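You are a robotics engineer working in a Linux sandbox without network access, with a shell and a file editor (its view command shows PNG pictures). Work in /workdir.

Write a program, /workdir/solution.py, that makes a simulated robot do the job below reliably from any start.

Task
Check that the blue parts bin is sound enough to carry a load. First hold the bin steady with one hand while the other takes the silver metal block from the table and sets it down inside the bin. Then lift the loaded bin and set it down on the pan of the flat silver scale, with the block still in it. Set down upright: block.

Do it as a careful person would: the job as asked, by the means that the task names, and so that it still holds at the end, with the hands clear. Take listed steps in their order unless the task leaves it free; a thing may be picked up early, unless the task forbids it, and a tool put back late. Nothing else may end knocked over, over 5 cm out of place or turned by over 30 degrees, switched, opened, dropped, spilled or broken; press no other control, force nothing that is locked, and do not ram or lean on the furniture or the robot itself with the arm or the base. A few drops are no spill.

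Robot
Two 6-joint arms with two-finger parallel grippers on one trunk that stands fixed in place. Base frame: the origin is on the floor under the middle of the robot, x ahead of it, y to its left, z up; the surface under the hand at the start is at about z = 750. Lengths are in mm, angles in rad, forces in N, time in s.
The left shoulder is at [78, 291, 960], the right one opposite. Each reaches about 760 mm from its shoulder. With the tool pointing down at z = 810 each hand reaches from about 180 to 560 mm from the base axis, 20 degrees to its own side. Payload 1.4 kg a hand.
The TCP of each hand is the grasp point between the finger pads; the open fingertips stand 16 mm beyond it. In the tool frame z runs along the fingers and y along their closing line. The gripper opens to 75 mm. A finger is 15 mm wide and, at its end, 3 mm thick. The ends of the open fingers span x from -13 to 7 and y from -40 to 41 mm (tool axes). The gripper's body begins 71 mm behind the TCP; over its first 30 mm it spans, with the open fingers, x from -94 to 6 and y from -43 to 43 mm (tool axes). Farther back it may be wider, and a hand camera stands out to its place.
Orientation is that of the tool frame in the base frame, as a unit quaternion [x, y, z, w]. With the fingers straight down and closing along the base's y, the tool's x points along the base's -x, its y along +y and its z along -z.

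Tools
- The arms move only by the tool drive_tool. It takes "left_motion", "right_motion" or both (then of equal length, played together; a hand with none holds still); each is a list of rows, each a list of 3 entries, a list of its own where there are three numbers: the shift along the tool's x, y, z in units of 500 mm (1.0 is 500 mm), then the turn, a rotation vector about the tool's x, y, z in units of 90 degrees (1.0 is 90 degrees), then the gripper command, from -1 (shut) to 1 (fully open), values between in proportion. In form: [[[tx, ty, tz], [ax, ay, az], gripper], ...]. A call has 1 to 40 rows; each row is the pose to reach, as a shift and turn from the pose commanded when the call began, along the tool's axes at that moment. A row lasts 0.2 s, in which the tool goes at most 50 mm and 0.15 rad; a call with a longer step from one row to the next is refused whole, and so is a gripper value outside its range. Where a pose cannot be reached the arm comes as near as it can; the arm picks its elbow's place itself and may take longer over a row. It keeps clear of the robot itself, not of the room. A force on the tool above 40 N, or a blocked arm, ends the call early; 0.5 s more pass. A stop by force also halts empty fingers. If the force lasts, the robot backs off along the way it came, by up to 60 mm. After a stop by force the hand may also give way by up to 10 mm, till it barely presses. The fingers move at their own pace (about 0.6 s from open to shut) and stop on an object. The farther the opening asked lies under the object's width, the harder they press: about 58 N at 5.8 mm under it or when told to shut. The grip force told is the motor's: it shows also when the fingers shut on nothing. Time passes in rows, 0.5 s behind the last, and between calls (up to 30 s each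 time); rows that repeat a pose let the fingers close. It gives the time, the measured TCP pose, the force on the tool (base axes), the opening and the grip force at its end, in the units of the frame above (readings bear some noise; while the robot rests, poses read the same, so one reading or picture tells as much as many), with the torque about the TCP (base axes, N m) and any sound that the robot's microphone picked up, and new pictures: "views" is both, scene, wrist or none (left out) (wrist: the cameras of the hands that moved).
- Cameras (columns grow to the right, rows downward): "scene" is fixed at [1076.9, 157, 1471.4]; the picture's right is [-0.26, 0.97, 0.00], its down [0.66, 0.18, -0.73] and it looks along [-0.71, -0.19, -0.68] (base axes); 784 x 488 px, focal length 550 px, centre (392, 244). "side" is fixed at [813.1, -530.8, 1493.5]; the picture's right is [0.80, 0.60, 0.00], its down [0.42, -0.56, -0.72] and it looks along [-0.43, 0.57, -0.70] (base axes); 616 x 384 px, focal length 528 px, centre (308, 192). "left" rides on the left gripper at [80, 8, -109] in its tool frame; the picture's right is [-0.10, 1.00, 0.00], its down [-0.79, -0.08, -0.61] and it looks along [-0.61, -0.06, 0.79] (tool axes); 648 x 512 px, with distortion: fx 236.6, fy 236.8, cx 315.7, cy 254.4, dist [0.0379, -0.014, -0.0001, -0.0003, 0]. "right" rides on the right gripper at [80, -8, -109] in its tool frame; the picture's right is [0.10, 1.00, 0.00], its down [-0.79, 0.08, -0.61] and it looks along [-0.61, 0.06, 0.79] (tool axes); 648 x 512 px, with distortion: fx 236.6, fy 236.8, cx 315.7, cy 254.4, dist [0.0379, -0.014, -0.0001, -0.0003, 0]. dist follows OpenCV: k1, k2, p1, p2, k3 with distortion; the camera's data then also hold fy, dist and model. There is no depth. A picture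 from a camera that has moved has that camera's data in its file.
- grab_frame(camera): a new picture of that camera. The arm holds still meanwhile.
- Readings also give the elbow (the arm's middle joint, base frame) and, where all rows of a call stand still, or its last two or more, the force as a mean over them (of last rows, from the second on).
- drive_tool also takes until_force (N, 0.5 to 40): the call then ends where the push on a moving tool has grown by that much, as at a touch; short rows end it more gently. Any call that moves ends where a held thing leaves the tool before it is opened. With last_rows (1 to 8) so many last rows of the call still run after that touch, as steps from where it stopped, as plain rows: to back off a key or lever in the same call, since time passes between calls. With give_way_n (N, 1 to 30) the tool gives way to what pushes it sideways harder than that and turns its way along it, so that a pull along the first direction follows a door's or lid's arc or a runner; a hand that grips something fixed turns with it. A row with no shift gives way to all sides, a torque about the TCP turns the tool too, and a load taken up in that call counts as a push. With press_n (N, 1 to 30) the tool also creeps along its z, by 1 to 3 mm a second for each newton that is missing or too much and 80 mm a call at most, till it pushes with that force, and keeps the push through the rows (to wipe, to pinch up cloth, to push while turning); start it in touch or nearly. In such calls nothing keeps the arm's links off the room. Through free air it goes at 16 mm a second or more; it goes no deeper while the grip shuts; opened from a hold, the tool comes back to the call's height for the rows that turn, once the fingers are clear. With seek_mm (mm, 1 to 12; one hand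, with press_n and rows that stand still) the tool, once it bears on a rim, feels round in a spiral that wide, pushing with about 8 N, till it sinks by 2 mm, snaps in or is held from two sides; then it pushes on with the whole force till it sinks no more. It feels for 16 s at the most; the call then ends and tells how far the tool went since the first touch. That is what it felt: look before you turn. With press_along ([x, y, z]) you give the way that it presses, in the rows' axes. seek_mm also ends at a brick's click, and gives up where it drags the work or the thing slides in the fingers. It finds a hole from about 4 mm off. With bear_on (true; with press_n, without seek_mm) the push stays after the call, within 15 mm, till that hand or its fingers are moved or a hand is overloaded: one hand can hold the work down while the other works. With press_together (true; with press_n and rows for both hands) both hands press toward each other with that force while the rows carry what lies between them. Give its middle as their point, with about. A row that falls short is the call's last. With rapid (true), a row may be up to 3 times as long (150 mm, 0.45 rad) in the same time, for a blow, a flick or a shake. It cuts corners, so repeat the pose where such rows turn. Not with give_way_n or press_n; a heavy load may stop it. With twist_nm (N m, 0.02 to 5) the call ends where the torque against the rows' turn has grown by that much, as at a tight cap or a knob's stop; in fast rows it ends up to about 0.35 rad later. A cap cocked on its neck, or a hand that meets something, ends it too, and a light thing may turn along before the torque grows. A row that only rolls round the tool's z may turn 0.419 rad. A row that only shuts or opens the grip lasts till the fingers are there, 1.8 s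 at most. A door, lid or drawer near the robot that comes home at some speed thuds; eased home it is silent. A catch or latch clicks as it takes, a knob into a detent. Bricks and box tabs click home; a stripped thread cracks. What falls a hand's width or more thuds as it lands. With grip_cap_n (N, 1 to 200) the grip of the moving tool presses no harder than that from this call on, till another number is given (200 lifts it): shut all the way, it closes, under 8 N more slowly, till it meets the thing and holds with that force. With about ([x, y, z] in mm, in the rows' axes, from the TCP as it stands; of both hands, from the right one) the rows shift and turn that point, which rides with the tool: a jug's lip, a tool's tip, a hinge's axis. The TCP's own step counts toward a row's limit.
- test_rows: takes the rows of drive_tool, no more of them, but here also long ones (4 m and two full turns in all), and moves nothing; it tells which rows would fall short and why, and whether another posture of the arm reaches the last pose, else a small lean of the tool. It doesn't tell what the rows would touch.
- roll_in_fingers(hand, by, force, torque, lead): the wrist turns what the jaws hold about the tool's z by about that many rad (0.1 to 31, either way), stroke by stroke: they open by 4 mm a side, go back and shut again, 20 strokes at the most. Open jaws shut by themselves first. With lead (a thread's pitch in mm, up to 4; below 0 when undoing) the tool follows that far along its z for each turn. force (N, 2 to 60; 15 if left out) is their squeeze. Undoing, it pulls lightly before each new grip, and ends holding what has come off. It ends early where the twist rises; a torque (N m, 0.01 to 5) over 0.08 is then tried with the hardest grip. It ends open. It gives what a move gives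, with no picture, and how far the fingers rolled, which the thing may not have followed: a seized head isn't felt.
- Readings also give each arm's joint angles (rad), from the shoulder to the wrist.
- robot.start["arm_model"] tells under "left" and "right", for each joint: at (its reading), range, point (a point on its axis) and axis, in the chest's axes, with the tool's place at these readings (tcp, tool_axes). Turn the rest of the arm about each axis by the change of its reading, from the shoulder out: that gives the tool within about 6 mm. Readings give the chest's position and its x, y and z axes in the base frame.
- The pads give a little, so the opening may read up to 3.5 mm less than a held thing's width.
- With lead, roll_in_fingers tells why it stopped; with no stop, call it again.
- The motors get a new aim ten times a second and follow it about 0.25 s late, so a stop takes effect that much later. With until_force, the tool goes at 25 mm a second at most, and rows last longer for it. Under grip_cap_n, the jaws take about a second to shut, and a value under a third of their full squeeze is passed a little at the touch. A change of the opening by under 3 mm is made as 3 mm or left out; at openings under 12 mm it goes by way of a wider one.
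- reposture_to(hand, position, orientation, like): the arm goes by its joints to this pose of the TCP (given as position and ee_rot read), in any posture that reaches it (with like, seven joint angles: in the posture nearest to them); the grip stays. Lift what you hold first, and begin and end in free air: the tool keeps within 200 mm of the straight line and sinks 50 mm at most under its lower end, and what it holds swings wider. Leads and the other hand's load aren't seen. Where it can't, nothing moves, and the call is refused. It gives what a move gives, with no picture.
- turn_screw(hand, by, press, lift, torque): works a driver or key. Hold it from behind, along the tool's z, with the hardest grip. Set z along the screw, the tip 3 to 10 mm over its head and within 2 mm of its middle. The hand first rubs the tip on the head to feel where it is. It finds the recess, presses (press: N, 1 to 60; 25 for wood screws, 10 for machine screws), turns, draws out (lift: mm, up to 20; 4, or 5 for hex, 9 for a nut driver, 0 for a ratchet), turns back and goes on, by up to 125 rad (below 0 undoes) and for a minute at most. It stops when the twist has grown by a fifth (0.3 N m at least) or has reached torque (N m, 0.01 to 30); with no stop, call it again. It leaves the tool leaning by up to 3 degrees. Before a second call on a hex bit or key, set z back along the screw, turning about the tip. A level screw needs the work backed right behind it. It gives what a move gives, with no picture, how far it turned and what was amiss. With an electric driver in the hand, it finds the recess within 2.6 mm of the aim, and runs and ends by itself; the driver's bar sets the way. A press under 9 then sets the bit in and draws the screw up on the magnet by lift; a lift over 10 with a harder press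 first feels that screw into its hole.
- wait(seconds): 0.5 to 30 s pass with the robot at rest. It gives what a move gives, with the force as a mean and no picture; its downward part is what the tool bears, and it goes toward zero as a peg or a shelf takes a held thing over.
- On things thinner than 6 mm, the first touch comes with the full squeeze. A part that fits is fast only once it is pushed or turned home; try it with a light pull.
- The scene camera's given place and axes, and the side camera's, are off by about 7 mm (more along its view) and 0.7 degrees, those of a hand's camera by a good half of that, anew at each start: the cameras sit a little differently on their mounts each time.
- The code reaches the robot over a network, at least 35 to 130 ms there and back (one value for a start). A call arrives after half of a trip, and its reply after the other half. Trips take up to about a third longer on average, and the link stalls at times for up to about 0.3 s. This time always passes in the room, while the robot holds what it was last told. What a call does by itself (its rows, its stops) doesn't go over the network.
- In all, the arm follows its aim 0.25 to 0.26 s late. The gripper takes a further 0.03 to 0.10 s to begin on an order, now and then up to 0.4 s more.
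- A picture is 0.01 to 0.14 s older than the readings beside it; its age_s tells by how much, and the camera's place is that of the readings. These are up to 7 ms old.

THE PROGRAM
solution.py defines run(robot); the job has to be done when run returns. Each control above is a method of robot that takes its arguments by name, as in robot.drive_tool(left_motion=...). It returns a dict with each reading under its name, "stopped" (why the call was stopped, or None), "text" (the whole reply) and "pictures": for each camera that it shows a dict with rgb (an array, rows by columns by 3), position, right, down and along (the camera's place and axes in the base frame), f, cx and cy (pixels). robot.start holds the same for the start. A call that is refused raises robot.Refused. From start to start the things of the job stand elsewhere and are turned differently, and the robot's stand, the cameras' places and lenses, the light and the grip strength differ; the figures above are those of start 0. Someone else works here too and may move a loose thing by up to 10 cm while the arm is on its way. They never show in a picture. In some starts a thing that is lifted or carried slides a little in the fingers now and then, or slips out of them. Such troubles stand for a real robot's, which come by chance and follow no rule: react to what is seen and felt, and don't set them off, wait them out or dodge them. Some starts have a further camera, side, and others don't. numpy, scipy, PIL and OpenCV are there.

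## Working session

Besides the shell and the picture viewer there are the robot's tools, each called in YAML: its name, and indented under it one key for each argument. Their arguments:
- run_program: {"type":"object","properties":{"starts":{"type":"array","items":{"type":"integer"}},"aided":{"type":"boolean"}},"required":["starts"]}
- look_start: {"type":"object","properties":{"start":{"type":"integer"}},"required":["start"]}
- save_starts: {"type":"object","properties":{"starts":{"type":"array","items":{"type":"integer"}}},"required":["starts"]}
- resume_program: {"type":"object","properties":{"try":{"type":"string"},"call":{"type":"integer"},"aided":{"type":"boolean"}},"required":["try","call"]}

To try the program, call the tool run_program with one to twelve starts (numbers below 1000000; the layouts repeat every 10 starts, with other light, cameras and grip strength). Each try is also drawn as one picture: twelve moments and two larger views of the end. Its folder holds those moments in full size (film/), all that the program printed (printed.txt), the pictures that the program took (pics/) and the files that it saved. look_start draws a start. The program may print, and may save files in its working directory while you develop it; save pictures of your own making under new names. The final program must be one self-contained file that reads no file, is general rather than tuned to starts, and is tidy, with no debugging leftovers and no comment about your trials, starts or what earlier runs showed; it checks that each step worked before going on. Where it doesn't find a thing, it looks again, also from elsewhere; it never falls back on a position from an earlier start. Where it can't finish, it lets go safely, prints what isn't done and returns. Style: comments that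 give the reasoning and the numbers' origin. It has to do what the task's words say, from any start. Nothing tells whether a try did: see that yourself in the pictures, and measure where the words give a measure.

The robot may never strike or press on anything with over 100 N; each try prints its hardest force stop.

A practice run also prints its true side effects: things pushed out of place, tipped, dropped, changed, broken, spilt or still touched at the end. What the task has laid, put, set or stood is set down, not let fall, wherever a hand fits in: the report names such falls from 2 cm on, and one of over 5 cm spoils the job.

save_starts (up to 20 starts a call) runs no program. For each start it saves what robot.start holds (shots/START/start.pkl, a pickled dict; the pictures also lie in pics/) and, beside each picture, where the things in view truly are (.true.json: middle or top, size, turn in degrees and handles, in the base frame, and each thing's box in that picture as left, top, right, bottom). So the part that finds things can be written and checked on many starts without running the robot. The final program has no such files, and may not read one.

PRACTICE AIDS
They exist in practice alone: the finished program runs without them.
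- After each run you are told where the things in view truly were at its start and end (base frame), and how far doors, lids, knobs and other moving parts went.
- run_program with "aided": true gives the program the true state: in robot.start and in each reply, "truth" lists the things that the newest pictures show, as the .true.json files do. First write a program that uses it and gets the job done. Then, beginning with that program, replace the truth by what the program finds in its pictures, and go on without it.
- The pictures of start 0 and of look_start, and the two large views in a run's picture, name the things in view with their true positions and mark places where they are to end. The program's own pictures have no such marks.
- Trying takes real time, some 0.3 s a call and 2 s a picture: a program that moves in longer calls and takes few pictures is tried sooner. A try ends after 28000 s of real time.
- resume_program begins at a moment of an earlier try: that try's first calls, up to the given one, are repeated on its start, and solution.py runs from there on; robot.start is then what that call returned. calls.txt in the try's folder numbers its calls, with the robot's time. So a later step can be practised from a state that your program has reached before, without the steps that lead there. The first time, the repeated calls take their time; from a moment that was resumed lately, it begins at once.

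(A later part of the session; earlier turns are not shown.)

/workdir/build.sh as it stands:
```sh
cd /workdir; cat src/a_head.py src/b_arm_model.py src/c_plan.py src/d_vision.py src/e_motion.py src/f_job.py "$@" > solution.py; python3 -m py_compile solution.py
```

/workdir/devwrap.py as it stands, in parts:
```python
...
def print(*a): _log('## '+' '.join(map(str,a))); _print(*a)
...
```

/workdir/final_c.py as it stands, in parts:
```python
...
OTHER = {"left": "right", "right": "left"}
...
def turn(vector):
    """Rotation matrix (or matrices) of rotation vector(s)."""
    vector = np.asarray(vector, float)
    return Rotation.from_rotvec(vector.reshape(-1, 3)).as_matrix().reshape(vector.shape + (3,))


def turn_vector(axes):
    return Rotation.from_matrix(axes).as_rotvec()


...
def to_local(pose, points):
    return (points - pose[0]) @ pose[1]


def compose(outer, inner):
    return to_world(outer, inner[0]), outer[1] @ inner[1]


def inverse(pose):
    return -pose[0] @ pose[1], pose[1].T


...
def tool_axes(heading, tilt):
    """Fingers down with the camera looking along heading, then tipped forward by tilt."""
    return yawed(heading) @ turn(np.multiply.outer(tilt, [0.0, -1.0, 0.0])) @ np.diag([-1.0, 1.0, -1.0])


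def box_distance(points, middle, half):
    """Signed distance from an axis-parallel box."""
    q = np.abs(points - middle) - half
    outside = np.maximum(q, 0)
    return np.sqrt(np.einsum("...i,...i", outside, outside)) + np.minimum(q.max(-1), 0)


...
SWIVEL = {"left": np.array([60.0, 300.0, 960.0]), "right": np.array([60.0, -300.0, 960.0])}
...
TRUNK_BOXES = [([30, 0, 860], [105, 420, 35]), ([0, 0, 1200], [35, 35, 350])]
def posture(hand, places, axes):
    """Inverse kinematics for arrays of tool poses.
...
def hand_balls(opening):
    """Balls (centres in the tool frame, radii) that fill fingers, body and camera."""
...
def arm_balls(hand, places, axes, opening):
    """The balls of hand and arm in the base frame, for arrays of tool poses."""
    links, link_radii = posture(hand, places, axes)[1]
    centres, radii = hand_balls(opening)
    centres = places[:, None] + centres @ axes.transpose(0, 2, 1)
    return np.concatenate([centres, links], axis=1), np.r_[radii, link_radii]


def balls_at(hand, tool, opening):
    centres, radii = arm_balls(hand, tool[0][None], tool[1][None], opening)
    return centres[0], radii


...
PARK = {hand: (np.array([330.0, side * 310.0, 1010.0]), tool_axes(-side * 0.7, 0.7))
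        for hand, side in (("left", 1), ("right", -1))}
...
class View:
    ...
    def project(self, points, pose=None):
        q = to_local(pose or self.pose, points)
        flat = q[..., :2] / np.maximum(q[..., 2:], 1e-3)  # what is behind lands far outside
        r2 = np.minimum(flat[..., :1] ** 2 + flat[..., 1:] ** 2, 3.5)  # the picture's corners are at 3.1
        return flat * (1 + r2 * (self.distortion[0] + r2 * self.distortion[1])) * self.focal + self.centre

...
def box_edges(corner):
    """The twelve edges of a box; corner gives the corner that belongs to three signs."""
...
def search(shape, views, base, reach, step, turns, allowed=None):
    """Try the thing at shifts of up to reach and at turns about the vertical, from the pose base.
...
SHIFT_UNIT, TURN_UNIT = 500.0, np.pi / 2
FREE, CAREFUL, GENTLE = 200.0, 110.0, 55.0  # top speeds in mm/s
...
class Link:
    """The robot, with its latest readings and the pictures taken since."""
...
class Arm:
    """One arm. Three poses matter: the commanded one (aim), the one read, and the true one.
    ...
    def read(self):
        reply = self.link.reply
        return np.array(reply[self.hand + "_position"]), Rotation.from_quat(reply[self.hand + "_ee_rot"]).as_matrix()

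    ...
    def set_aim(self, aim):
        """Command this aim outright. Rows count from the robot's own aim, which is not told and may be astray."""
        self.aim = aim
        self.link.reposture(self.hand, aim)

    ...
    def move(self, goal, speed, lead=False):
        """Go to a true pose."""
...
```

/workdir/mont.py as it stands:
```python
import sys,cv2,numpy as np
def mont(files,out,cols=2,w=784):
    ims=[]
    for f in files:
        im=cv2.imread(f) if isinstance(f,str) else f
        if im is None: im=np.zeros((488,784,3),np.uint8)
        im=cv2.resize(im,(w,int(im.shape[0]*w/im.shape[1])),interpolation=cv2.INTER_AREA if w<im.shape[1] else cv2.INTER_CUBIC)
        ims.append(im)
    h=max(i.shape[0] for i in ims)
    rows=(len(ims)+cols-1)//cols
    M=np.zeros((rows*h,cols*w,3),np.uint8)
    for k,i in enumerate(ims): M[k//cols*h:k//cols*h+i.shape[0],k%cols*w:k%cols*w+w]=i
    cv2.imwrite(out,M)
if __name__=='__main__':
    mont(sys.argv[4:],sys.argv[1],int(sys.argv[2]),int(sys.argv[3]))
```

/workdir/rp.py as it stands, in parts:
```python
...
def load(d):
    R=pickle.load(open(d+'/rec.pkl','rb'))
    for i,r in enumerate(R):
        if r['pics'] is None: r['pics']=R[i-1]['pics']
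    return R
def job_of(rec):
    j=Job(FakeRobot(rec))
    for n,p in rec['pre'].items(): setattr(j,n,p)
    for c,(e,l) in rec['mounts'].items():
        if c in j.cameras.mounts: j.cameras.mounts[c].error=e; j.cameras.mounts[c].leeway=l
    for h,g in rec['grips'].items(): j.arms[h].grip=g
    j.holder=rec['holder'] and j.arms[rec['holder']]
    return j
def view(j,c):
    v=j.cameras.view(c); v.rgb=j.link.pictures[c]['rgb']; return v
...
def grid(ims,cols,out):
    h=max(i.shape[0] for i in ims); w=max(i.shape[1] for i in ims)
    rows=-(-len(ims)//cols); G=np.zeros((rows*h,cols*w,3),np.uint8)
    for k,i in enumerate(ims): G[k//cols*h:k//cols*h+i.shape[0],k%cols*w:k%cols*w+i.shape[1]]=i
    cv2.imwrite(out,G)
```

run_program:
  starts: [133]
  aided: true

```text
start 133: the program ran to its end; ended at 151 s after 131 calls; force stops 0; side effects: none; picture: runs/035_start133/film.png
truly, at the start (base frame, mm): blue parts bin middle [413.0, -61.0, 812.0], turned -160.0 degrees; short test block middle [228.0, -272.0, 787.0], turned 118.0 degrees; parts scale pan top [677.0, 72.0, 768.0], turned -135.0 degrees; usb stick middle [316.0, -411.0, 754.0], turned -65.0 degrees; parts scale tare button middle [565.0, 107.0, 769.0], slid to -0.0 (shut 0.0, open 2.0); down button middle [538.0, -364.0, 798.0], slid to -0.0 (shut 0.0, open 3.0); probe button middle [517.0, -390.0, 798.0], slid to -0.0 (shut 0.0, open 3.0); speed dial middle [488.0, -421.0, 804.0], turned to 70.0 degrees (shut 0.0, open 70.0); power switch middle [573.0, -335.0, 798.0], turned to 20.0 degrees (shut 0.0, open 20.0); up button middle [560.0, -382.0, 798.0], slid to -0.0 (shut 0.0, open 3.0); cycle button middle [539.0, -408.0, 798.0], slid to -0.0 (shut 0.0, open 3.0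); jog box middle [558.0, -401.0, 773.0], turned -129.0 degrees; emergency stop middle [534.0, -458.0, 815.0], slid to 0.0 (shut 0.0, open 7.0)
truly, at the end (base frame, mm): blue parts bin middle [685.0, 82.0, 830.0], turned -165.0 degrees; short test block middle [684.0, 34.0, 809.0], turned -117.0 degrees; cover bin top [685.0, 82.0, 772.0], turned -165.0 degrees; parts scale pan top [677.0, 72.0, 768.0], turned -135.0 degrees; usb stick middle [316.0, -411.0, 754.0], turned -65.0 degrees; speed dial middle [488.0, -421.0, 804.0], turned to 70.0 degrees (shut 0.0, open 70.0); probe button middle [517.0, -390.0, 798.0], slid to -0.0 (shut 0.0, open 3.0); down button middle [538.0, -364.0, 798.0], slid to -0.0 (shut 0.0, open 3.0); cycle button middle [539.0, -408.0, 798.0], slid to -0.0 (shut 0.0, open 3.0); up button middle [560.0, -382.0, 798.0], slid to -0.0 (shut 0.0, open 3.0); emergency stop middle [534.0, -458.0, 815.0], slid to 0.0 (shut 0.0, open 7.0); power switch middle [573.0, -335.0, 798.0], turned to 20.0 degrees (shut 0.0, open 20.0); jog box middle [558.0, -401.0, 773.0], turned -129.0 degrees; parts scale tare button middle [565.0, 107.0, 769.0], slid to -0.0 (shut 0.0, open 2.0)
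truly, parts that move: parts scale tare button slides from 0 (shut) to 2 (open) mm: -0 at the start, -0 to -0 on the way, -0 at the end; down button slides from 0 (shut) to 3 (open) mm: -0 at the start, -0 to -0 on the way, -0 at the end; probe button slides from 0 (shut) to 3 (open) mm: -0 at the start, -0 to -0 on the way, -0 at the end; speed dial turns from 0 (shut) to 70 (open) degrees: 70 at the start, 70 to 70 on the way, 70 at the end; power switch turns from 0 (shut) to 20 (open) degrees: 20 at the start, 20 to 20 on the way, 20 at the end; up button slides from 0 (shut) to 3 (open) mm: -0 at the start, -0 to -0 on the way, -0 at the end; cycle button slides from 0 (shut) to 3 (open) mm: -0 at the start, -0 to -0 on the way, -0 at the end; emergency stop slides from 0 (shut) to 7 (open) mm: 0 at the start, 0 to 0 on the way, 0 at the end
Done: the bin stands on the scale's pan with the block upright in it.
```

```bash
cd /workdir && cat > solution.py <<'E'
def run(robot):
    r=robot.start
    print(r['text'])
    print({k:v for k,v in r.items() if k not in ('text','pictures','arm_model','truth')})
E
```

```text
(no output)
```

resume_program:
  try: "034_start133"
  call: 50

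```text
start 133: the program ran to its end; ended at 73 s after 0 calls; force stops 0; side effects: short block tipped; cover bin is still touched; short block was dropped, not set down; short test block was let fall 12 cm into its place; picture: runs/036_start133/film.png
truly, at the start (base frame, mm): blue parts bin middle [413.0, -61.0, 812.0], turned -160.0 degrees; short test block middle [228.0, -272.0, 787.0], turned 118.0 degrees; parts scale pan top [677.0, 72.0, 768.0], turned -135.0 degrees; usb stick middle [316.0, -411.0, 754.0], turned -65.0 degrees; parts scale tare button middle [565.0, 107.0, 769.0], slid to -0.0 (shut 0.0, open 2.0); down button middle [538.0, -364.0, 798.0], slid to -0.0 (shut 0.0, open 3.0); probe button middle [517.0, -390.0, 798.0], slid to -0.0 (shut 0.0, open 3.0); speed dial middle [488.0, -421.0, 804.0], turned to 70.0 degrees (shut 0.0, open 70.0); power switch middle [573.0, -335.0, 798.0], turned to 20.0 degrees (shut 0.0, open 20.0); up button middle [560.0, -382.0, 798.0], slid to -0.0 (shut 0.0, open 3.0); cycle button middle [539.0, -408.0, 798.0], slid to -0.0 (shut 0.0, open 3.0); jog box middle [558.0, -401.0, 773.0], turned -129.0 degrees; emergency stop middle [534.0, -458.0, 815.0], slid to 0.0 (shut 0.0, open 7.0)
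truly, at the end (base frame, mm): blue parts bin middle [413.0, -62.0, 813.0], turned -160.0 degrees; short test block middle [199.0, -241.0, 768.0], turned -164.0 degrees; parts scale pan top [677.0, 72.0, 768.0], turned -135.0 degrees; usb stick middle [316.0, -411.0, 754.0], turned -65.0 degrees; parts scale tare button middle [565.0, 107.0, 769.0], slid to -0.0 (shut 0.0, open 2.0); speed dial middle [488.0, -421.0, 804.0], turned to 70.0 degrees (shut 0.0, open 70.0); probe button middle [517.0, -390.0, 798.0], slid to -0.0 (shut 0.0, open 3.0); down button middle [538.0, -364.0, 798.0], slid to -0.0 (shut 0.0, open 3.0); cycle button middle [539.0, -408.0, 798.0], slid to -0.0 (shut 0.0, open 3.0); power switch middle [573.0, -335.0, 798.0], turned to 20.0 degrees (shut 0.0, open 20.0); jog box middle [558.0, -401.0, 773.0], turned -129.0 degrees; up button middle [560.0, -382.0, 798.0], slid to -0.0 (shut 0.0, open 3.0); parts scale middle [665.0, 85.0, 759.0], turned -135.0 degrees; emergency stop middle [534.0, -458.0, 815.0], slid to 0.0 (shut 0.0, open 7.0)
truly, parts that move: parts scale tare button slides from 0 (shut) to 2 (open) mm: -0 at the start, -0 to -0 on the way, -0 at the end; down button slides from 0 (shut) to 3 (open) mm: -0 at the start, -0 to -0 on the way, -0 at the end; probe button slides from 0 (shut) to 3 (open) mm: -0 at the start, -0 to -0 on the way, -0 at the end; speed dial turns from 0 (shut) to 70 (open) degrees: 70 at the start, 70 to 70 on the way, 70 at the end; power switch turns from 0 (shut) to 20 (open) degrees: 20 at the start, 20 to 20 on the way, 20 at the end; up button slides from 0 (shut) to 3 (open) mm: -0 at the start, -0 to -0 on the way, -0 at the end; cycle button slides from 0 (shut) to 3 (open) mm: -0 at the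 start, -0 to -0 on the way, -0 at the end; emergency stop slides from 0 (shut) to 7 (open) mm: 0 at the start, 0 to 0 on the way, 0 at the end
time_s: 72.8
left_position: [337.8, -72.9, 858.0]
left_ee_rot: [0.497, 0.716, -0.28, 0.403]
left_contact_force: [0.6, 1.0, 0.0]
left_wrist_torque: [-0.02, -0.09, 0.02]
left_opening: 2.7
left_gripper_force: 59.8
left_joint angles: [0.836, 0.374, 0.0, 2.248, -0.473, 1.248, -0.204]
left_elbow: [138.1, 213.8, 1205.9]
right_position: [212.9, -267.3, 821.1]
right_ee_rot: [0.551, 0.829, 0.064, -0.076]
right_contact_force: [0.0, -0.4, 2.0]
right_wrist_torque: [-0.04, 0.03, -0.01]
right_opening: 66.0
right_gripper_force: 0.1
right_joint angles: [-0.211, -0.047, 0.0, 2.621, 0.661, 1.396, 0.955]
right_elbow: [67.1, -302.0, 1224.0]
right hand out of reach, approached as far as the arm can: row 2 (row 2: the arm would meet the robot's body; short by 4.0 mm and 0.0 rad)
right joints allow a turn about the tool's z of: [0.0, -0.698]
chest position: [-0.0, 0.0, 960.0]
chest axes: [[1.0, 0.0, 0.0], [0.0, 1.0, 0.0], [0.0, 0.0, 1.0]]
{'stopped': None, 'time_s': 72.8, 'left_position': [337.8, -72.9, 858.0], 'left_ee_rot': [0.497, 0.716, -0.28, 0.403], 'left_contact_force': [0.6, 1.0, 0.0], 'left_wrist_torque': [-0.02, -0.09, 0.02], 'left_opening': 2.7, 'left_gripper_force': 59.8, 'left_joint angles': [0.836, 0.374, 0.0, 2.248, -0.473, 1.248, -0.204], 'left_elbow': [138.1, 213.8, 1205.9], 'right_position': [212.9, -267.3, 821.1], 'right_ee_rot': [0.551, 0.829, 0.064, -0.076], 'right_contact_force': [0.0, -0.4, 2.0], 'right_wrist_torque': [-0.04, 0.03, -0.01], 'right_opening': 66.0, 'right_gripper_force': 0.1, 'right_joint angles': [-0.211, -0.047, 0.0, 2.621, 0.661, 1.396, 0.955], 'right_elbow': [67.1, -302.0, 1224.0], 'right hand out of reach, approached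 as far as the arm can': "row 2 (row 2: the arm would meet the robot's body; short by 4.0 mm and 0.0 rad)", "right joints allow a turn about the tool's z of": [0.0, -0.698], 'chest position': [-0.0, 0.0, 960.0], 'chest axes': [[1.0, 0.0, 0.0], [0.0, 1.0, 0.0], [0.0, 0.0, 1.0]]}
```

```bash
cd /workdir && export OMP_NUM_THREADS=1 OPENBLAS_NUM_THREADS=1 && cat > t59.py <<'E'
from rp import *
tool=np.array([212.9,-267.3,821.1]),Rotation.from_quat([0.551,0.829,0.064,-0.076]).as_matrix()
print(tool[1].round(2)*10)
c,r=balls_at('right',tool,66); d=box_distance(c,*TRUNK_BOXES[0])-r
for k in np.argsort(d)[:6]: print(k,c[k],to_local(tool,c[k]),r[k],d[k].round(1))
print(posture('right',tool[0][None],tool[1][None])[0])
E
python3 t59.py
cat > v/probe_trunk.py <<'E'

def run(robot):
    import pickle
    link=Link(robot); rng=np.random.default_rng(1); out=[]
    for hand in ('right','left'):
        arm=Arm(link,hand); s=np.sign(SWIVEL[hand][1]); n=60000
        P=np.c_[rng.uniform(130,300,n),s*rng.uniform(60,480,n),rng.uniform(768,900,n)]
        A=tool_axes(rng.uniform(-np.pi,np.pi,n),rng.uniform(-.8,.8,n))@turn(np.c_[rng.normal(0,.25,n),np.zeros(n),np.zeros(n)])
        c,r=arm_balls(hand,P,A,66); d=(box_distance(c,*TRUNK_BOXES[0])-r).min(1)
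        ok=np.flatnonzero((d>-5)&(d<45)&(posture(hand,P,A)[0]>15)&(posture(hand,P+[60,0,60],A)[0]>15))[:(220 if hand=='right' else 80)]
        for k in ok:
            way=[(P[k]+[60,0,60],A[k]),(P[k],A[k])]
            rows=[[(sh/SHIFT_UNIT).tolist(),(turn_vector(ax)/TURN_UNIT).tolist(),2*66/75-1] for sh,ax in (compose(inverse(arm.aim),w) for w in way)]
            try: t=robot.test_rows(**{hand+'_motion':rows})['text']
            except robot.Refused as e: t='REFUSED '+str(e)
            out.append((hand,P[k],A[k],d[k],t))
    pickle.dump(out,open('probe.pkl','wb'))
    for o in out[:3]: print(round(o[3]),o[4][:500])
E
sh build.sh v/probe_trunk.py
```

```text
[[-3.8  9.2 -0.6]
 [ 9.   3.9  1.9]
 [ 2.   0.2 -9.8]]
50 [  79.6 -304.2  960. ] [  44.8 -134.1 -135.8] 40.0 25.0
28 [ 177.8 -298.1  879.3] [ -3. -43. -61.] 10.005813953488373 32.7
18 [ 177.8 -291.8  861.2] [ -0.9 -40.9 -42. ] 7.906976744186046 34.9
12 [ 177.9 -285.2  842.1] [  1.3 -38.7 -22. ] 5.697674418604651 37.2
6 [ 178.  -278.6  822.9] [  3.5 -36.5  -2. ] 3.488372093023256 39.6
26 [ 185.7 -316.9  875.3] [-23.8 -43.  -61. ] 10.005813953488373 40.7
[49.2]
```

run_program:
  starts: [3]
  aided: true

```text
start 3: the program ran to its end; ended at 34 s after 300 calls; force stops 0; side effects: none; picture: runs/037_start3/film.png
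truly, at the start (base frame, mm): blue parts bin middle [413.0, -61.0, 812.0], turned -160.0 degrees; short test block middle [228.0, -272.0, 787.0], turned 118.0 degrees; cover bin top [413.0, -61.0, 754.0], turned -160.0 degrees; parts scale pan top [677.0, 72.0, 768.0], turned -135.0 degrees; usb stick middle [316.0, -410.0, 754.0], turned -65.0 degrees; parts scale tare button middle [565.0, 107.0, 769.0], slid to -0.0 (shut 0.0, open 2.0); down button middle [538.0, -364.0, 798.0], slid to -0.0 (shut 0.0, open 3.0); probe button middle [517.0, -390.0, 798.0], slid to -0.0 (shut 0.0, open 3.0); speed dial middle [488.0, -421.0, 804.0], turned to 70.0 degrees (shut 0.0, open 70.0); power switch middle [573.0, -335.0, 798.0], turned to 20.0 degrees (shut 0.0, open 20.0); up button middle [560.0, -382.0, 798.0], slid to -0.0 (shut 0.0, open 3.0); cycle button middle [539.0, -408.0, 798.0], slid to -0.0 (shut 0.0, open 3.0); jog box middle [558.0, -401.0, 773.0], turned -129.0 degrees; emergency stop middle [534.0, -458.0, 815.0], slid to 0.0 (shut 0.0, open 7.0); parts scale middle [665.0, 85.0, 759.0], turned -135.0 degrees
truly, at the end (base frame, mm): blue parts bin middle [413.0, -61.0, 812.0], turned -160.0 degrees; short test block middle [228.0, -272.0, 787.0], turned 118.0 degrees; cover bin top [413.0, -61.0, 754.0], turned -160.0 degrees; parts scale pan top [677.0, 72.0, 768.0], turned -135.0 degrees; usb stick middle [316.0, -410.0, 754.0], turned -65.0 degrees; parts scale tare button middle [565.0, 107.0, 769.0], slid to -0.0 (shut 0.0, open 2.0); down button middle [538.0, -364.0, 798.0], slid to -0.0 (shut 0.0, open 3.0); probe button middle [517.0, -390.0, 798.0], slid to -0.0 (shut 0.0, open 3.0); speed dial middle [488.0, -421.0, 804.0], turned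 to 70.0 degrees (shut 0.0, open 70.0); power switch middle [573.0, -335.0, 798.0], turned to 20.0 degrees (shut 0.0, open 20.0); up button middle [560.0, -382.0, 798.0], slid to -0.0 (shut 0.0, open 3.0); cycle button middle [539.0, -408.0, 798.0], slid to -0.0 (shut 0.0, open 3.0); jog box middle [558.0, -401.0, 773.0], turned -129.0 degrees; emergency stop middle [534.0, -458.0, 815.0], slid to 0.0 (shut 0.0, open 7.0); parts scale middle [665.0, 85.0, 759.0], turned -135.0 degrees
truly, parts that move: parts scale tare button slides from 0 (shut) to 2 (open) mm: -0 at the start, -0 to -0 on the way, -0 at the end; down button slides from 0 (shut) to 3 (open) mm: -0 at the start, -0 to -0 on the way, -0 at the end; probe button slides from 0 (shut) to 3 (open) mm: -0 at the start, -0 to -0 on the way, -0 at the end; speed dial turns from 0 (shut) to 70 (open) degrees: 70 at the start, 70 to 70 on the way, 70 at the end; power switch turns from 0 (shut) to 20 (open) degrees: 20 at the start, 20 to 20 on the way, 20 at the end; up button slides from 0 (shut) to 3 (open) mm: -0 at the start, -0 to -0 on the way, -0 at the end; cycle button slides from 0 (shut) to 3 (open) mm: -0 at the start, -0 to -0 on the way, -0 at the end; emergency stop slides from 0 (shut) to 7 (open) mm: 0 at the start, 0 to 0 on the way, 0 at the end
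25 right hand would fall short: row 1, 2 (row 1: the arm would meet the other arm; short by 34.0 mm and 0.332 rad; no clear posture reaches the last pose from here; it does with the tool turned by [0.105, 0.244, -0.035] rad about the base axes)
25 every row is in reach
24 every row is in reach
```

```bash
cd /workdir && cat > v/probe_trunk.py <<'E'

def run(robot):
    import pickle
    link=Link(robot); rng=np.random.default_rng(1); out=[]
    arms={h:Arm(link,h) for h in OTHER}
    for h in OTHER: arms[h].move(PARK[h],FREE); arms[h].set_aim(arms[h].aim)
    for hand in ('right','left'):
        arm=arms[hand]; s=np.sign(SWIVEL[hand][1]); n=100000
        P=np.c_[rng.uniform(130,300,n),s*rng.uniform(20,480,n),rng.uniform(768,930,n)]
        A=tool_axes(rng.uniform(-np.pi,np.pi,n),rng.uniform(-.8,.8,n))@turn(np.c_[rng.normal(0,.25,n),np.zeros(n),np.zeros(n)])
        c,r=arm_balls(hand,P,A,66); d=box_distance(c,*TRUNK_BOXES[0])-r; d[:,50:52]=999; d=d.min(1)
        ok=np.flatnonzero((d>0)&(d<70)&(posture(hand,P,A)[0]>20)&(posture(hand,P+[60,0,40],A)[0]>20))[:(600 if hand=='right' else 200)]
        for k in ok:
            way=[(P[k]+[60,0,40],A[k]),(P[k],A[k])]
            rows=[[(sh/SHIFT_UNIT).tolist(),(turn_vector(ax)/TURN_UNIT).tolist(),2*66/75-1] for sh,ax in (compose(inverse(arm.aim),w) for w in way)]
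            try: t=robot.test_rows(**{hand+'_motion':rows})['text']
            except robot.Refused as e: t='REFUSED '+str(e)
            out.append((hand,P[k],A[k],d[k],t))
    pickle.dump(out,open('probe.pkl','wb'))
E
sh build.sh v/probe_trunk.py
```

```text
(no output)
```

run_program:
  starts: [7]
  aided: true

```text
start 7: the program ran to its end; ended at 48 s after 804 calls; force stops 0; side effects: none; picture: runs/038_start7/film.png
truly, at the start (base frame, mm): blue parts bin middle [440.0, -71.0, 812.0], turned -97.0 degrees; short test block middle [486.0, -202.0, 787.0], turned 49.0 degrees; cover bin top [440.0, -71.0, 754.0], turned -97.0 degrees; parts scale pan top [578.0, 180.0, 768.0], turned -90.0 degrees; parts scale tare button middle [474.0, 125.0, 769.0], slid to -0.0 (shut 0.0, open 2.0); parts scale middle [560.0, 180.0, 759.0], turned -90.0 degrees; usb stick middle [664.0, -417.0, 754.0], turned -20.0 degrees
truly, at the end (base frame, mm): blue parts bin middle [440.0, -71.0, 812.0], turned -97.0 degrees; short test block middle [486.0, -202.0, 787.0], turned 49.0 degrees; cover bin top [440.0, -71.0, 754.0], turned -97.0 degrees; parts scale pan top [578.0, 180.0, 768.0], turned -90.0 degrees; parts scale tare button middle [474.0, 125.0, 769.0], slid to -0.0 (shut 0.0, open 2.0); parts scale middle [560.0, 180.0, 759.0], turned -90.0 degrees; usb stick middle [664.0, -417.0, 754.0], turned -20.0 degrees
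truly, parts that move: parts scale tare button slides from 0 (shut) to 2 (open) mm: -0 at the start, -0 to -0 on the way, -0 at the end
```

```bash
cd /workdir && export OMP_NUM_THREADS=1 OPENBLAS_NUM_THREADS=1 && cat > t60.py <<'E'
from rp import *
from collections import Counter
O=pickle.load(open('runs/038_start7/probe.pkl','rb'))
kind=lambda t: 'ok' if 'every row' in t else re.sub(r'; short by.*','',t.split('(',1)[1]) if '(' in t else t[:60]
print(Counter(kind(o[4]) for o in O))
U=[o for o in O if kind(o[4])=='ok' or "robot's body" in kind(o[4])]
d=np.array([o[3] for o in U]); bad=np.array([kind(o[4])!='ok' for o in U])
for a in range(0,70,5): m=(d>=a)&(d<a+5); print(a,m.sum(),bad[m].sum())
E
python3 t60.py
```

```text
Counter({'ok': 571, "row 2: the arm would meet the robot's body": 207, 'row 1: joint 6 at its end (1 is at the shoulder)': 15, "row 1: the arm would meet the robot's body": 7})
0 77 58
5 71 36
10 68 28
15 69 25
20 64 24
25 49 18
30 61 17
35 54 5
40 51 2
45 42 0
50 53 1
55 41 0
60 46 0
65 39 0
```

```bash
cd /workdir && export OMP_NUM_THREADS=1 OPENBLAS_NUM_THREADS=1 && cat >> t60.py <<'E'
P_=np.array([o[1] for o in U]);A_=np.array([o[2] for o in U])
C=np.array([balls_at(o[0],(o[1],o[2]),66)[0] for o in U]); R=balls_at('left',(U[0][1],U[0][2]),66)[1]
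D=box_distance(C,*TRUNK_BOXES[0])-R; hb=hand_balls(66)[0]
for k in range(len(R)):
    if k in(50,51): continue
    lo=np.sort(D[~bad,k])[:3]
    if lo[0]<60: print(k,hb[k] if k<len(hb) else 'arm',R[k].round(),'min ok',lo,'explains',(D[bad,k]<lo[0]).sum())
E
python3 t60.py | tail -70
```

```text
Counter({'ok': 571, "row 2: the arm would meet the robot's body": 207, 'row 1: joint 6 at its end (1 is at the shoulder)': 15, "row 1: the arm would meet the robot's body": 7})
0 77 58
5 71 36
10 68 28
15 69 25
20 64 24
25 49 18
30 61 17
35 54 5
40 51 2
45 42 0
50 53 1
55 41 0
60 46 0
65 39 0
0 [ -7.  -34.7  14. ] 2.0 min ok [ 5.9  6.5 11.4] explains 3
1 [-7.  34.7 14. ] 2.0 min ok [4.2 7.3 9.1] explains 5
2 [  5.3 -34.7  14. ] 2.0 min ok [3.5 5.4 6.7] explains 1
3 [ 5.3 34.7 14. ] 2.0 min ok [1.8 2.8 3.5] explains 1
4 [-21.  -36.5  -2. ] 3.0 min ok [ 3.1 12.1 12.9] explains 0
5 [-21.   36.5  -2. ] 3.0 min ok [ 8.2  9.1 14.7] explains 3
6 [  3.5 -36.5  -2. ] 3.0 min ok [4.3 6.7 8.7] explains 1
7 [ 3.5 36.5 -2. ] 3.0 min ok [4.3 4.6 5.2] explains 8
8 [-38.  -38.7 -22. ] 6.0 min ok [ 2.7 12.  16.9] explains 1
9 [-38.   38.7 -22. ] 6.0 min ok [ 7.5  9.5 10.5] explains 3
10 [-18.3 -38.7 -22. ] 6.0 min ok [ 6.   8.7 14.8] explains 0
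11 [-18.3  38.7 -22. ] 6.0 min ok [ 8.7 12.2 13.6] explains 2
12 [  1.3 -38.7 -22. ] 6.0 min ok [ 1.7 12.  13.2] explains 1
13 [  1.3  38.7 -22. ] 6.0 min ok [5.4 8.8 9.2] explains 9
14 [-58.  -40.9 -42. ] 8.0 min ok [11.  16.9 18.2] explains 4
15 [-58.   40.9 -42. ] 8.0 min ok [ 8.3  9.1 10. ] explains 2
16 [-29.5 -40.9 -42. ] 8.0 min ok [16.5 22.2 23.4] explains 7
17 [-29.5  40.9 -42. ] 8.0 min ok [ 5.2 14.5 17.6] explains 0
18 [ -0.9 -40.9 -42. ] 8.0 min ok [10.6 11.4 13.5] explains 13
19 [ -0.9  40.9 -42. ] 8.0 min ok [ 8.7 10.9 13.3] explains 12
20 [-86. -43. -61.] 10.0 min ok [4.8 6.7 7.8] explains 0
21 [-86.  43. -61.] 10.0 min ok [2.8 3.8 5.9] explains 3
22 [-65.3 -43.  -61. ] 10.0 min ok [ 7.5 15.9 17.3] explains 0
23 [-65.3  43.  -61. ] 10.0 min ok [ 9.3 15.9 17. ] explains 3
24 [-44.5 -43.  -61. ] 10.0 min ok [20.7 24.2 24.2] explains 8
25 [-44.5  43.  -61. ] 10.0 min ok [17.  18.3 25.9] explains 9
26 [-23.8 -43.  -61. ] 10.0 min ok [26.  28.9 29.9] explains 20
27 [-23.8  43.  -61. ] 10.0 min ok [17.1 22.9 25.1] explains 15
28 [ -3. -43. -61.] 10.0 min ok [15.2 19.6 20.2] explains 15
29 [ -3.  43. -61.] 10.0 min ok [10.1 12.4 15.1] explains 14
30 [-80. -29. -85.] 16.0 min ok [12.6 16.9 22.2] explains 2
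31 [-80.   0. -85.] 16.0 min ok [28.6 28.6 37.2] explains 2
32 [-80.  29. -85.] 16.0 min ok [14.3 22.5 22.6] explains 5
33 [-56. -29. -85.] 16.0 min ok [25.3 30.3 32.8] explains 8
34 [-56.   0. -85.] 16.0 min ok [43.9 48.4 48.4] explains 8
35 [-56.  29. -85.] 16.0 min ok [31.  32.1 35.6] explains 18
36 [-32. -29. -85.] 16.0 min ok [35.5 37.7 40.4] explains 19
37 [-32.   0. -85.] 16.0 min ok [41.2 47.6 48.8] explains 6
38 [-32.  29. -85.] 16.0 min ok [37.3 38.4 41.4] explains 34
39 [ -8. -29. -85.] 16.0 min ok [19.7 21.6 22.1] explains 8
40 [ -8.   0. -85.] 16.0 min ok [21.9 25.5 30.1] explains 2
41 [ -8.  29. -85.] 16.0 min ok [17.  23.4 29.9] explains 11
42 [ -44.    0. -115.] 32.0 min ok [46.  46.5 47. ] explains 36
43 [ -44.    0. -140.] 32.0 min ok [41.4 48.8 52.4] explains 19
44 [ -82.    0. -108.] 16.0 min ok [28.4 35.1 35.1] explains 5
45 [   0.    0. -121.] 12.0 min ok [40.7 42.9 43.3] explains 7
46 [  20.    0. -121.] 12.0 min ok [28.4 33.  33.2] explains 6
47 [  40.    0. -121.] 12.0 min ok [19.8 23.8 26.8] explains 6
48 [  60.    0. -121.] 12.0 min ok [18.1 19.  20. ] explains 8
49 [  89.    0. -120.] 22.0 min ok [0.2 0.4 3.4] explains 1
62 arm 40.0 min ok [28.1 43.  44. ] explains 9
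63 arm 40.0 min ok [55.  55.1 55.1] explains 13
64 arm 40.0 min ok [48.3 58.5 60.2] explains 5
```

```bash
cd /workdir && export OMP_NUM_THREADS=1 OPENBLAS_NUM_THREADS=1 && cat > t61.py <<'E'
exec(open('t60.py').read().split("for k in range(len(R))")[0])
import matplotlib
E
python3 -c "import matplotlib; print(matplotlib.__version__)"; cat > t61.py <<'E'
exec(open('t60.py').read().split("for k in range(len(R))")[0])
D[:,50:52]=999; k=D.argmin(1); N=C[np.arange(len(C)),k]
for i in np.argsort(-d):
    if bad[i] and d[i]>18: print(U[i][0],d[i].round(),'ball',k[i],N[i].round(),'tcp',P_[i].round(),re.search(r'short by.*?rad',U[i][4])[0])
print('ok small')
for i in np.argsort(d):
    if not bad[i] and d[i]<8: print(U[i][0],d[i].round(),'ball',k[i],N[i].round(),'tcp',P_[i].round())
E
python3 t61.py | tail -n +16
```

```text
right 50.0 ball 49 [  93. -326.  967.] tcp [ 215. -336.  882.] short by 36.0 mm and 0.0 rad
right 41.0 ball 49 [  73. -346.  958.] tcp [ 214. -329.  910.] short by 45.0 mm and 0.0 rad
left 40.0 ball 2 [177. 223. 868.] tcp [191. 258. 875.] short by 23.0 mm and 0.0 rad
right 38.0 ball 49 [ 107. -319.  955.] tcp [ 235. -333.  879.] short by 35.0 mm and 0.0 rad
right 38.0 ball 6 [170. -42. 803.] tcp [200. -26. 789.] short by 7.0 mm and 0.0 rad
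right 37.0 ball 29 [ 182. -134.  836.] tcp [ 225. -112.  779.] short by 5.0 mm and 0.0 rad
right 37.0 ball 28 [ 182. -311.  824.] tcp [ 231. -267.  788.] short by 3.0 mm and 0.0 rad
right 35.0 ball 20 [ 180. -379.  863.] tcp [ 254. -308.  813.] short by 3.0 mm and 0.0 rad
right 35.0 ball 21 [ 180. -271.  833.] tcp [ 225. -365.  786.] short by 7.0 mm and 0.0 rad
right 34.0 ball 7 [ 162. -441.  812.] tcp [ 131. -460.  808.] short by 4.0 mm and 0.0 rad
left 34.0 ball 7 [139. 440. 794.] tcp [176. 445. 796.] short by 33.0 mm and 0.0 rad
left 33.0 ball 28 [163. 453. 835.] tcp [205. 452. 773.] short by 9.0 mm and 0.0 rad
right 33.0 ball 49 [ 122. -294.  950.] tcp [ 202. -315.  825.] short by 21.0 mm and 0.0 rad
right 33.0 ball 13 [ 165. -444.  828.] tcp [ 177. -479.  803.] short by 8.0 mm and 0.0 rad
left 32.0 ball 49 [113. 332. 949.] tcp [239. 307. 873.] short by 21.0 mm and 0.0 rad
right 32.0 ball 62 [ 206. -418.  906.] tcp [ 270. -319.  781.] short by 8.0 mm and 0.0 rad
left 32.0 ball 27 [177. 401. 821.] tcp [219. 349. 781.] short by 10.0 mm and 0.0 rad
left 32.0 ball 20 [177.  46. 875.] tcp [242.  39. 782.] short by 3.0 mm and 0.0 rad
right 32.0 ball 49 [  96. -238.  949.] tcp [ 222. -306.  907.] short by 27.0 mm and 0.0 rad
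right 31.0 ball 49 [  74. -317.  948.] tcp [ 194. -403.  923.] short by 72.0 mm and 0.0 rad
right 31.0 ball 62 [ 206. -192.  899.] tcp [ 239. -300.  770.] short by 18.0 mm and 0.0 rad
right 31.0 ball 24 [ 161. -452.  873.] tcp [ 233. -419.  836.] short by 8.0 mm and 0.0 rad
left 31.0 ball 28 [176. 171. 888.] tcp [227. 191. 837.] short by 9.0 mm and 0.0 rad
left 31.0 ball 2 [160. 105. 804.] tcp [174. 139. 809.] short by 9.0 mm and 0.0 rad
left 31.0 ball 49 [182. 195. 919.] tcp [161. 183. 771.] short by 36.0 mm and 0.0 rad
left 29.0 ball 3 [166. 237. 857.] tcp [204. 238. 854.] short by 4.0 mm and 0.0 rad
right 29.0 ball 6 [ 154. -447.  827.] tcp [ 183. -466.  817.] short by 12.0 mm and 0.0 rad
right 29.0 ball 29 [ 174. -256.  876.] tcp [ 223. -236.  824.] short by 4.0 mm and 0.0 rad
right 29.0 ball 49 [ 111. -241.  946.] tcp [ 191. -302.  836.] short by 8.0 mm and 0.0 rad
right 28.0 ball 26 [ 172. -429.  831.] tcp [ 245. -415.  806.] short by 21.0 mm and 0.0 rad
right 28.0 ball 2 [ 165. -133.  835.] tcp [ 192. -111.  849.] short by 6.0 mm and 0.0 rad
left 28.0 ball 13 [168. 384. 818.] tcp [168. 343. 799.] short by 22.0 mm and 0.0 rad
left 28.0 ball 3 [165. 238. 855.] tcp [175. 202. 853.] short by 3.0 mm and 0.0 rad
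right 28.0 ball 6 [ 160. -389.  914.] tcp [ 191. -377.  928.] short by 12.0 mm and 0.0 rad
right 27.0 ball 12 [ 155. -447.  836.] tcp [ 196. -446.  818.] short by 8.0 mm and 0.0 rad
right 27.0 ball 22 [ 172. -322.  823.] tcp [ 219. -242.  786.] short by 15.0 mm and 0.0 rad
right 27.0 ball 29 [ 172. -408.  858.] tcp [ 212. -420.  797.] short by 15.0 mm and 0.0 rad
right 27.0 ball 2 [ 161. -320.  815.] tcp [ 171. -283.  818.] short by 15.0 mm and 0.0 rad
right 26.0 ball 12 [ 164. -157.  812.] tcp [ 173. -114.  816.] short by 24.0 mm and 0.0 rad
right 26.0 ball 14 [ 169. -312.  897.] tcp [ 203. -248.  858.] short by 6.0 mm and 0.0 rad
left 26.0 ball 28 [171. 358. 841.] tcp [205. 415. 806.] short by 19.0 mm and 0.0 rad
right 26.0 ball 2 [ 161. -282.  816.] tcp [ 192. -264.  828.] short by 12.0 mm and 0.0 rad
left 25.0 ball 2 [162. 381. 824.] tcp [186. 407. 836.] short by 9.0 mm and 0.0 rad
left 24.0 ball 9 [148. 331. 922.] tcp [206. 324. 920.] short by 26.0 mm and 0.0 rad
right 24.0 ball 49 [ 181. -125.  901.] tcp [200. -26. 790.] short by 8.0 mm and 0.0 rad
left 24.0 ball 21 [169. 417. 839.] tcp [243. 333. 819.] short by 19.0 mm and 0.0 rad
right 24.0 ball 28 [ 168. -298.  817.] tcp [ 213. -332.  768.] short by 19.0 mm and 0.0 rad
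right 24.0 ball 49 [  58. -361.  941.] tcp [ 193. -364.  876.] short by 18.0 mm and 0.0 rad
left 23.0 ball 28 [167. 134. 814.] tcp [210. 174. 768.] short by 25.0 mm and 0.0 rad
right 23.0 ball 25 [168. -75. 898.] tcp [206. -92. 822.] short by 9.0 mm and 0.0 rad
right 23.0 ball 49 [180. -61. 856.] tcp [ 237. -183.  790.] short by 5.0 mm and 0.0 rad
right 23.0 ball 21 [ 168. -295.  830.] tcp [ 203. -387.  773.] short by 17.0 mm and 0.0 rad
right 22.0 ball 49 [  48. -261.  939.] tcp [ 195. -278.  915.] short by 24.0 mm and 0.192 rad
right 22.0 ball 6 [ 159. -182.  815.] tcp [ 189. -161.  809.] short by 21.0 mm and 0.0 rad
right 22.0 ball 2 [159. -59. 852.] tcp [186. -36. 865.] short by 12.0 mm and 0.0 rad
right 22.0 ball 3 [ 159. -402.  840.] tcp [ 170. -430.  863.] short by 10.0 mm and 0.0 rad
right 22.0 ball 3 [ 146. -198.  916.] tcp [ 168. -228.  924.] short by 34.0 mm and 0.0 rad
right 22.0 ball 6 [ 150. -243.  804.] tcp [ 155. -207.  802.] short by 34.0 mm and 0.0 rad
right 22.0 ball 18 [ 138. -447.  907.] tcp [ 151. -425.  855.] short by 14.0 mm and 0.0 rad
right 22.0 ball 2 [ 159. -227.  850.] tcp [ 194. -213.  854.] short by 11.0 mm and 0.0 rad
right 22.0 ball 32 [173.  33. 849.] tcp [252. -48. 809.] short by 22.0 mm and 0.0 rad
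right 21.0 ball 7 [ 160. -175.  824.] tcp [ 195. -168.  816.] short by 17.0 mm and 0.0 rad
right 21.0 ball 3 [ 158. -253.  821.] tcp [ 182. -278.  836.] short by 14.0 mm and 0.0 rad
left 21.0 ball 20 [166. 183. 853.] tcp [198. 288. 820.] short by 21.0 mm and 0.0 rad
left 21.0 ball 20 [165.  78. 901.] tcp [212.  89. 799.] short by 4.0 mm and 0.0 rad
right 20.0 ball 21 [ 165. -198.  836.] tcp [ 271. -234.  814.] short by 20.0 mm and 0.0 rad
left 20.0 ball 28 [165.  81. 836.] tcp [219. 119. 800.] short by 24.0 mm and 0.0 rad
left 20.0 ball 49 [ 88. 294. 937.] tcp [214. 369. 909.] short by 69.0 mm and 0.0 rad
right 19.0 ball 20 [ 164. -401.  897.] tcp [ 207. -358.  801.] short by 9.0 mm and 0.0 rad
right 19.0 ball 21 [164. -70. 878.] tcp [ 224. -135.  806.] short by 3.0 mm and 0.0 rad
right 19.0 ball 26 [ 157. -439.  848.] tcp [ 217. -426.  799.] short by 29.0 mm and 0.0 rad
right 19.0 ball 49 [ 154. -432.  929.] tcp [ 143. -427.  780.] short by 57.0 mm and 0.0 rad
right 18.0 ball 2 [ 155. -216.  837.] tcp [ 167. -186.  857.] short by 15.0 mm and 0.0 rad
right 18.0 ball 19 [ 161. -332.  828.] tcp [ 190. -378.  808.] short by 28.0 mm and 0.0 rad
right 18.0 ball 13 [159. -13. 898.] tcp [195. -28. 878.] short by 3.0 mm and 0.0 rad
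ok small
left 0.0 ball 49 [111. 362. 917.] tcp [236. 402. 845.]
left 0.0 ball 49 [157. 331. 886.] tcp [264. 245. 827.]
right 2.0 ball 12 [ 141. -356.  899.] tcp [ 179. -367.  877.]
right 2.0 ball 3 [ 139. -267.  888.] tcp [ 170. -277.  906.]
right 3.0 ball 8 [ 137. -384.  903.] tcp [ 193. -384.  887.]
right 3.0 ball 21 [ 144. -259.  904.] tcp [ 201. -358.  900.]
right 3.0 ball 3 [ 140. -396.  879.] tcp [ 146. -433.  882.]
right 3.0 ball 49 [126.  -7. 920.] tcp [209. -42. 801.]
left 3.0 ball 49 [160. 220. 885.] tcp [255. 169. 781.]
right 4.0 ball 2 [ 140. -195.  877.] tcp [ 169. -177.  894.]
left 4.0 ball 3 [140. 187. 865.] tcp [174. 175. 878.]
left 4.0 ball 49 [148.   9. 917.] tcp [274.  69. 863.]
left 4.0 ball 49 [158. 306. 906.] tcp [224. 439. 886.]
right 4.0 ball 49 [ 161. -227.  889.] tcp [ 226. -303.  778.]
right 4.0 ball 21 [ 63. -66. 909.] tcp [ 165. -114.  927.]
right 4.0 ball 3 [ 141. -268.  869.] tcp [ 173. -287.  876.]
right 4.0 ball 1 [ 126. -379.  901.] tcp [ 152. -403.  914.]
right 5.0 ball 49 [  87. -447.  868.] tcp [ 198. -477.  773.]
right 5.0 ball 20 [ 125. -433.  901.] tcp [ 232. -398.  916.]
right 5.0 ball 17 [ 143. -430.  899.] tcp [ 151. -477.  854.]
left 5.0 ball 7 [144. 108. 891.] tcp [156.  73. 889.]
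right 5.0 ball 2 [ 140. -129.  900.] tcp [136. -98. 921.]
left 5.0 ball 49 [155. 271. 914.] tcp [266. 202. 841.]
right 5.0 ball 49 [ 129. -380.  922.] tcp [ 213. -371.  799.]
right 6.0 ball 49 [ 153. -297.  916.] tcp [ 161. -336.  772.]
left 6.0 ball 21 [149. 411. 903.] tcp [231. 333. 911.]
right 6.0 ball 0 [ 114. -153.  903.] tcp [ 142. -138.  923.]
right 6.0 ball 49 [ 110. -139.  923.] tcp [ 250. -149.  870.]
left 6.0 ball 49 [151.  98. 918.] tcp [195.  61. 781.]
right 7.0 ball 2 [ 139. -427.  895.] tcp [ 165. -448.  914.]
right 7.0 ball 20 [ 145. -393.  908.] tcp [ 236. -325.  917.]
left 7.0 ball 49 [134. 375. 924.] tcp [269. 398. 866.]
right 7.0 ball 21 [147. -38. 907.] tcp [260. -30. 895.]
right 7.0 ball 3 [ 144. -398.  891.] tcp [ 170. -410.  916.]
right 7.0 ball 49 [ 104. -189.  924.] tcp [ 214. -138.  837.]
right 7.0 ball 1 [ 144. -111.  893.] tcp [ 182. -106.  896.]
right 7.0 ball 2 [ 144. -233.  882.] tcp [ 181. -230.  889.]
left 7.0 ball 3 [144. 193. 896.] tcp [181. 192. 903.]
right 8.0 ball 49 [  91. -363.  925.] tcp [ 183. -413.  818.]
right 8.0 ball 3 [121. -90. 905.] tcp [136. -60. 923.]
right 8.0 ball 20 [ 153. -348.  891.] tcp [ 208. -249.  900.]Traceback (most recent call last):
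  File "<string>", line 1, in <module>
    import matplotlib; print(matplotlib.__version__)
    ^^^^^^^^^^^^^^^^^
ModuleNotFoundError: No module named 'matplotlib'
```

```bash
cd /workdir && export OMP_NUM_THREADS=1 OPENBLAS_NUM_THREADS=1 && cat > t62.py <<'E'
exec(open('t60.py').read().split("for k in range(len(R))")[0])
from scipy.optimize import differential_evolution
from scipy.special import expit
keep=np.r_[0:50,56:len(R)]; Ck=C[:,keep].copy(); Rk=R[keep]; Ca=Ck.copy(); Ca[...,1]=np.abs(Ca[...,1])
def dist(p):
    xf,zl,zh,yh,m,w,zt=p
    a=box_distance(Ck,[(xf-75)/2,0,(zl+zh)/2],[(xf+75)/2,yh,(zh-zl)/2])
    b=box_distance(Ca,[60,300,(880+zt)/2],[w,w,(zt-880)/2])
    return (np.minimum(a,b)-Rk).min(1)-m
def loss(p): x=dist(p); return np.log1p(np.exp(np.clip(np.where(bad,x,-x)/3,-30,30))).sum()
r=differential_evolution(loss,[(110,190),(760,850),(850,920),(400,480),(0,40),(10,70),(900,1020)],seed=0,maxiter=40,popsize=10,polish=False)
print(r.x,r.fun); x=dist(r.x)
for a in range(-25,30,5): m=(x>=a)&(x<a+5); print(a,m.sum(),bad[m].sum())
print(bad[x>=30].sum())
tool=np.array([212.9,-267.3,821.1]),Rotation.from_quat([0.551,0.829,0.064,-0.076]).as_matrix()
Ck=balls_at('right',tool,66)[0][None,keep]; Ca=Ck.copy(); Ca[...,1]=np.abs(Ca[...,1]); print('133:',dist(r.x))
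E
time python3 t62.py | tail -n +16
```

```text
[162.6 798.2 851.6 433.2   4.8  46.5 984.8] 128.7365981251017
-25 23 23
-20 36 35
-15 50 45
-10 36 31
-5 45 30
0 41 16
5 51 5
10 63 2
15 50 1
20 52 0
25 59 0
0
133: [4.9]
real	0m12.948s
user	0m11.168s
sys	0m1.750s
```

```bash
cd /workdir && export OMP_NUM_THREADS=1 OPENBLAS_NUM_THREADS=1 && cat > t63.py <<'E'
from rp import *
r=[r for r in load('runs/035_start133') if r['name']=='see_footing'][-1]
j=job_of(r); ims=[]
for c in ('scene','side'):
    v=view(j,c); im=cv2.resize(np.ascontiguousarray(v.rgb[...,::-1]),None,fx=2,fy=2,interpolation=cv2.INTER_CUBIC); im=np.clip(255*(im/255.)**.6,0,255).astype(np.uint8)
    for (m,h),col in ((TRUNK_BOXES[0],(0,0,255)),(([44,0,825],[119,433,27]),(0,255,0)),(([60,300,920],[46,46,65]),(255,200,0))):
        for a,b,*_ in box_edges(lambda s:np.array(m)+s*np.array(h)):
            p=(v.project(np.array([a,b]))*2).astype(int); cv2.line(im,tuple(p[0].tolist()),tuple(p[1].tolist()),col,1)
    ims.append(im[:560])
grid(ims,1,'v/o.png')
E
python3 t63.py
```

```text
(no output)
```

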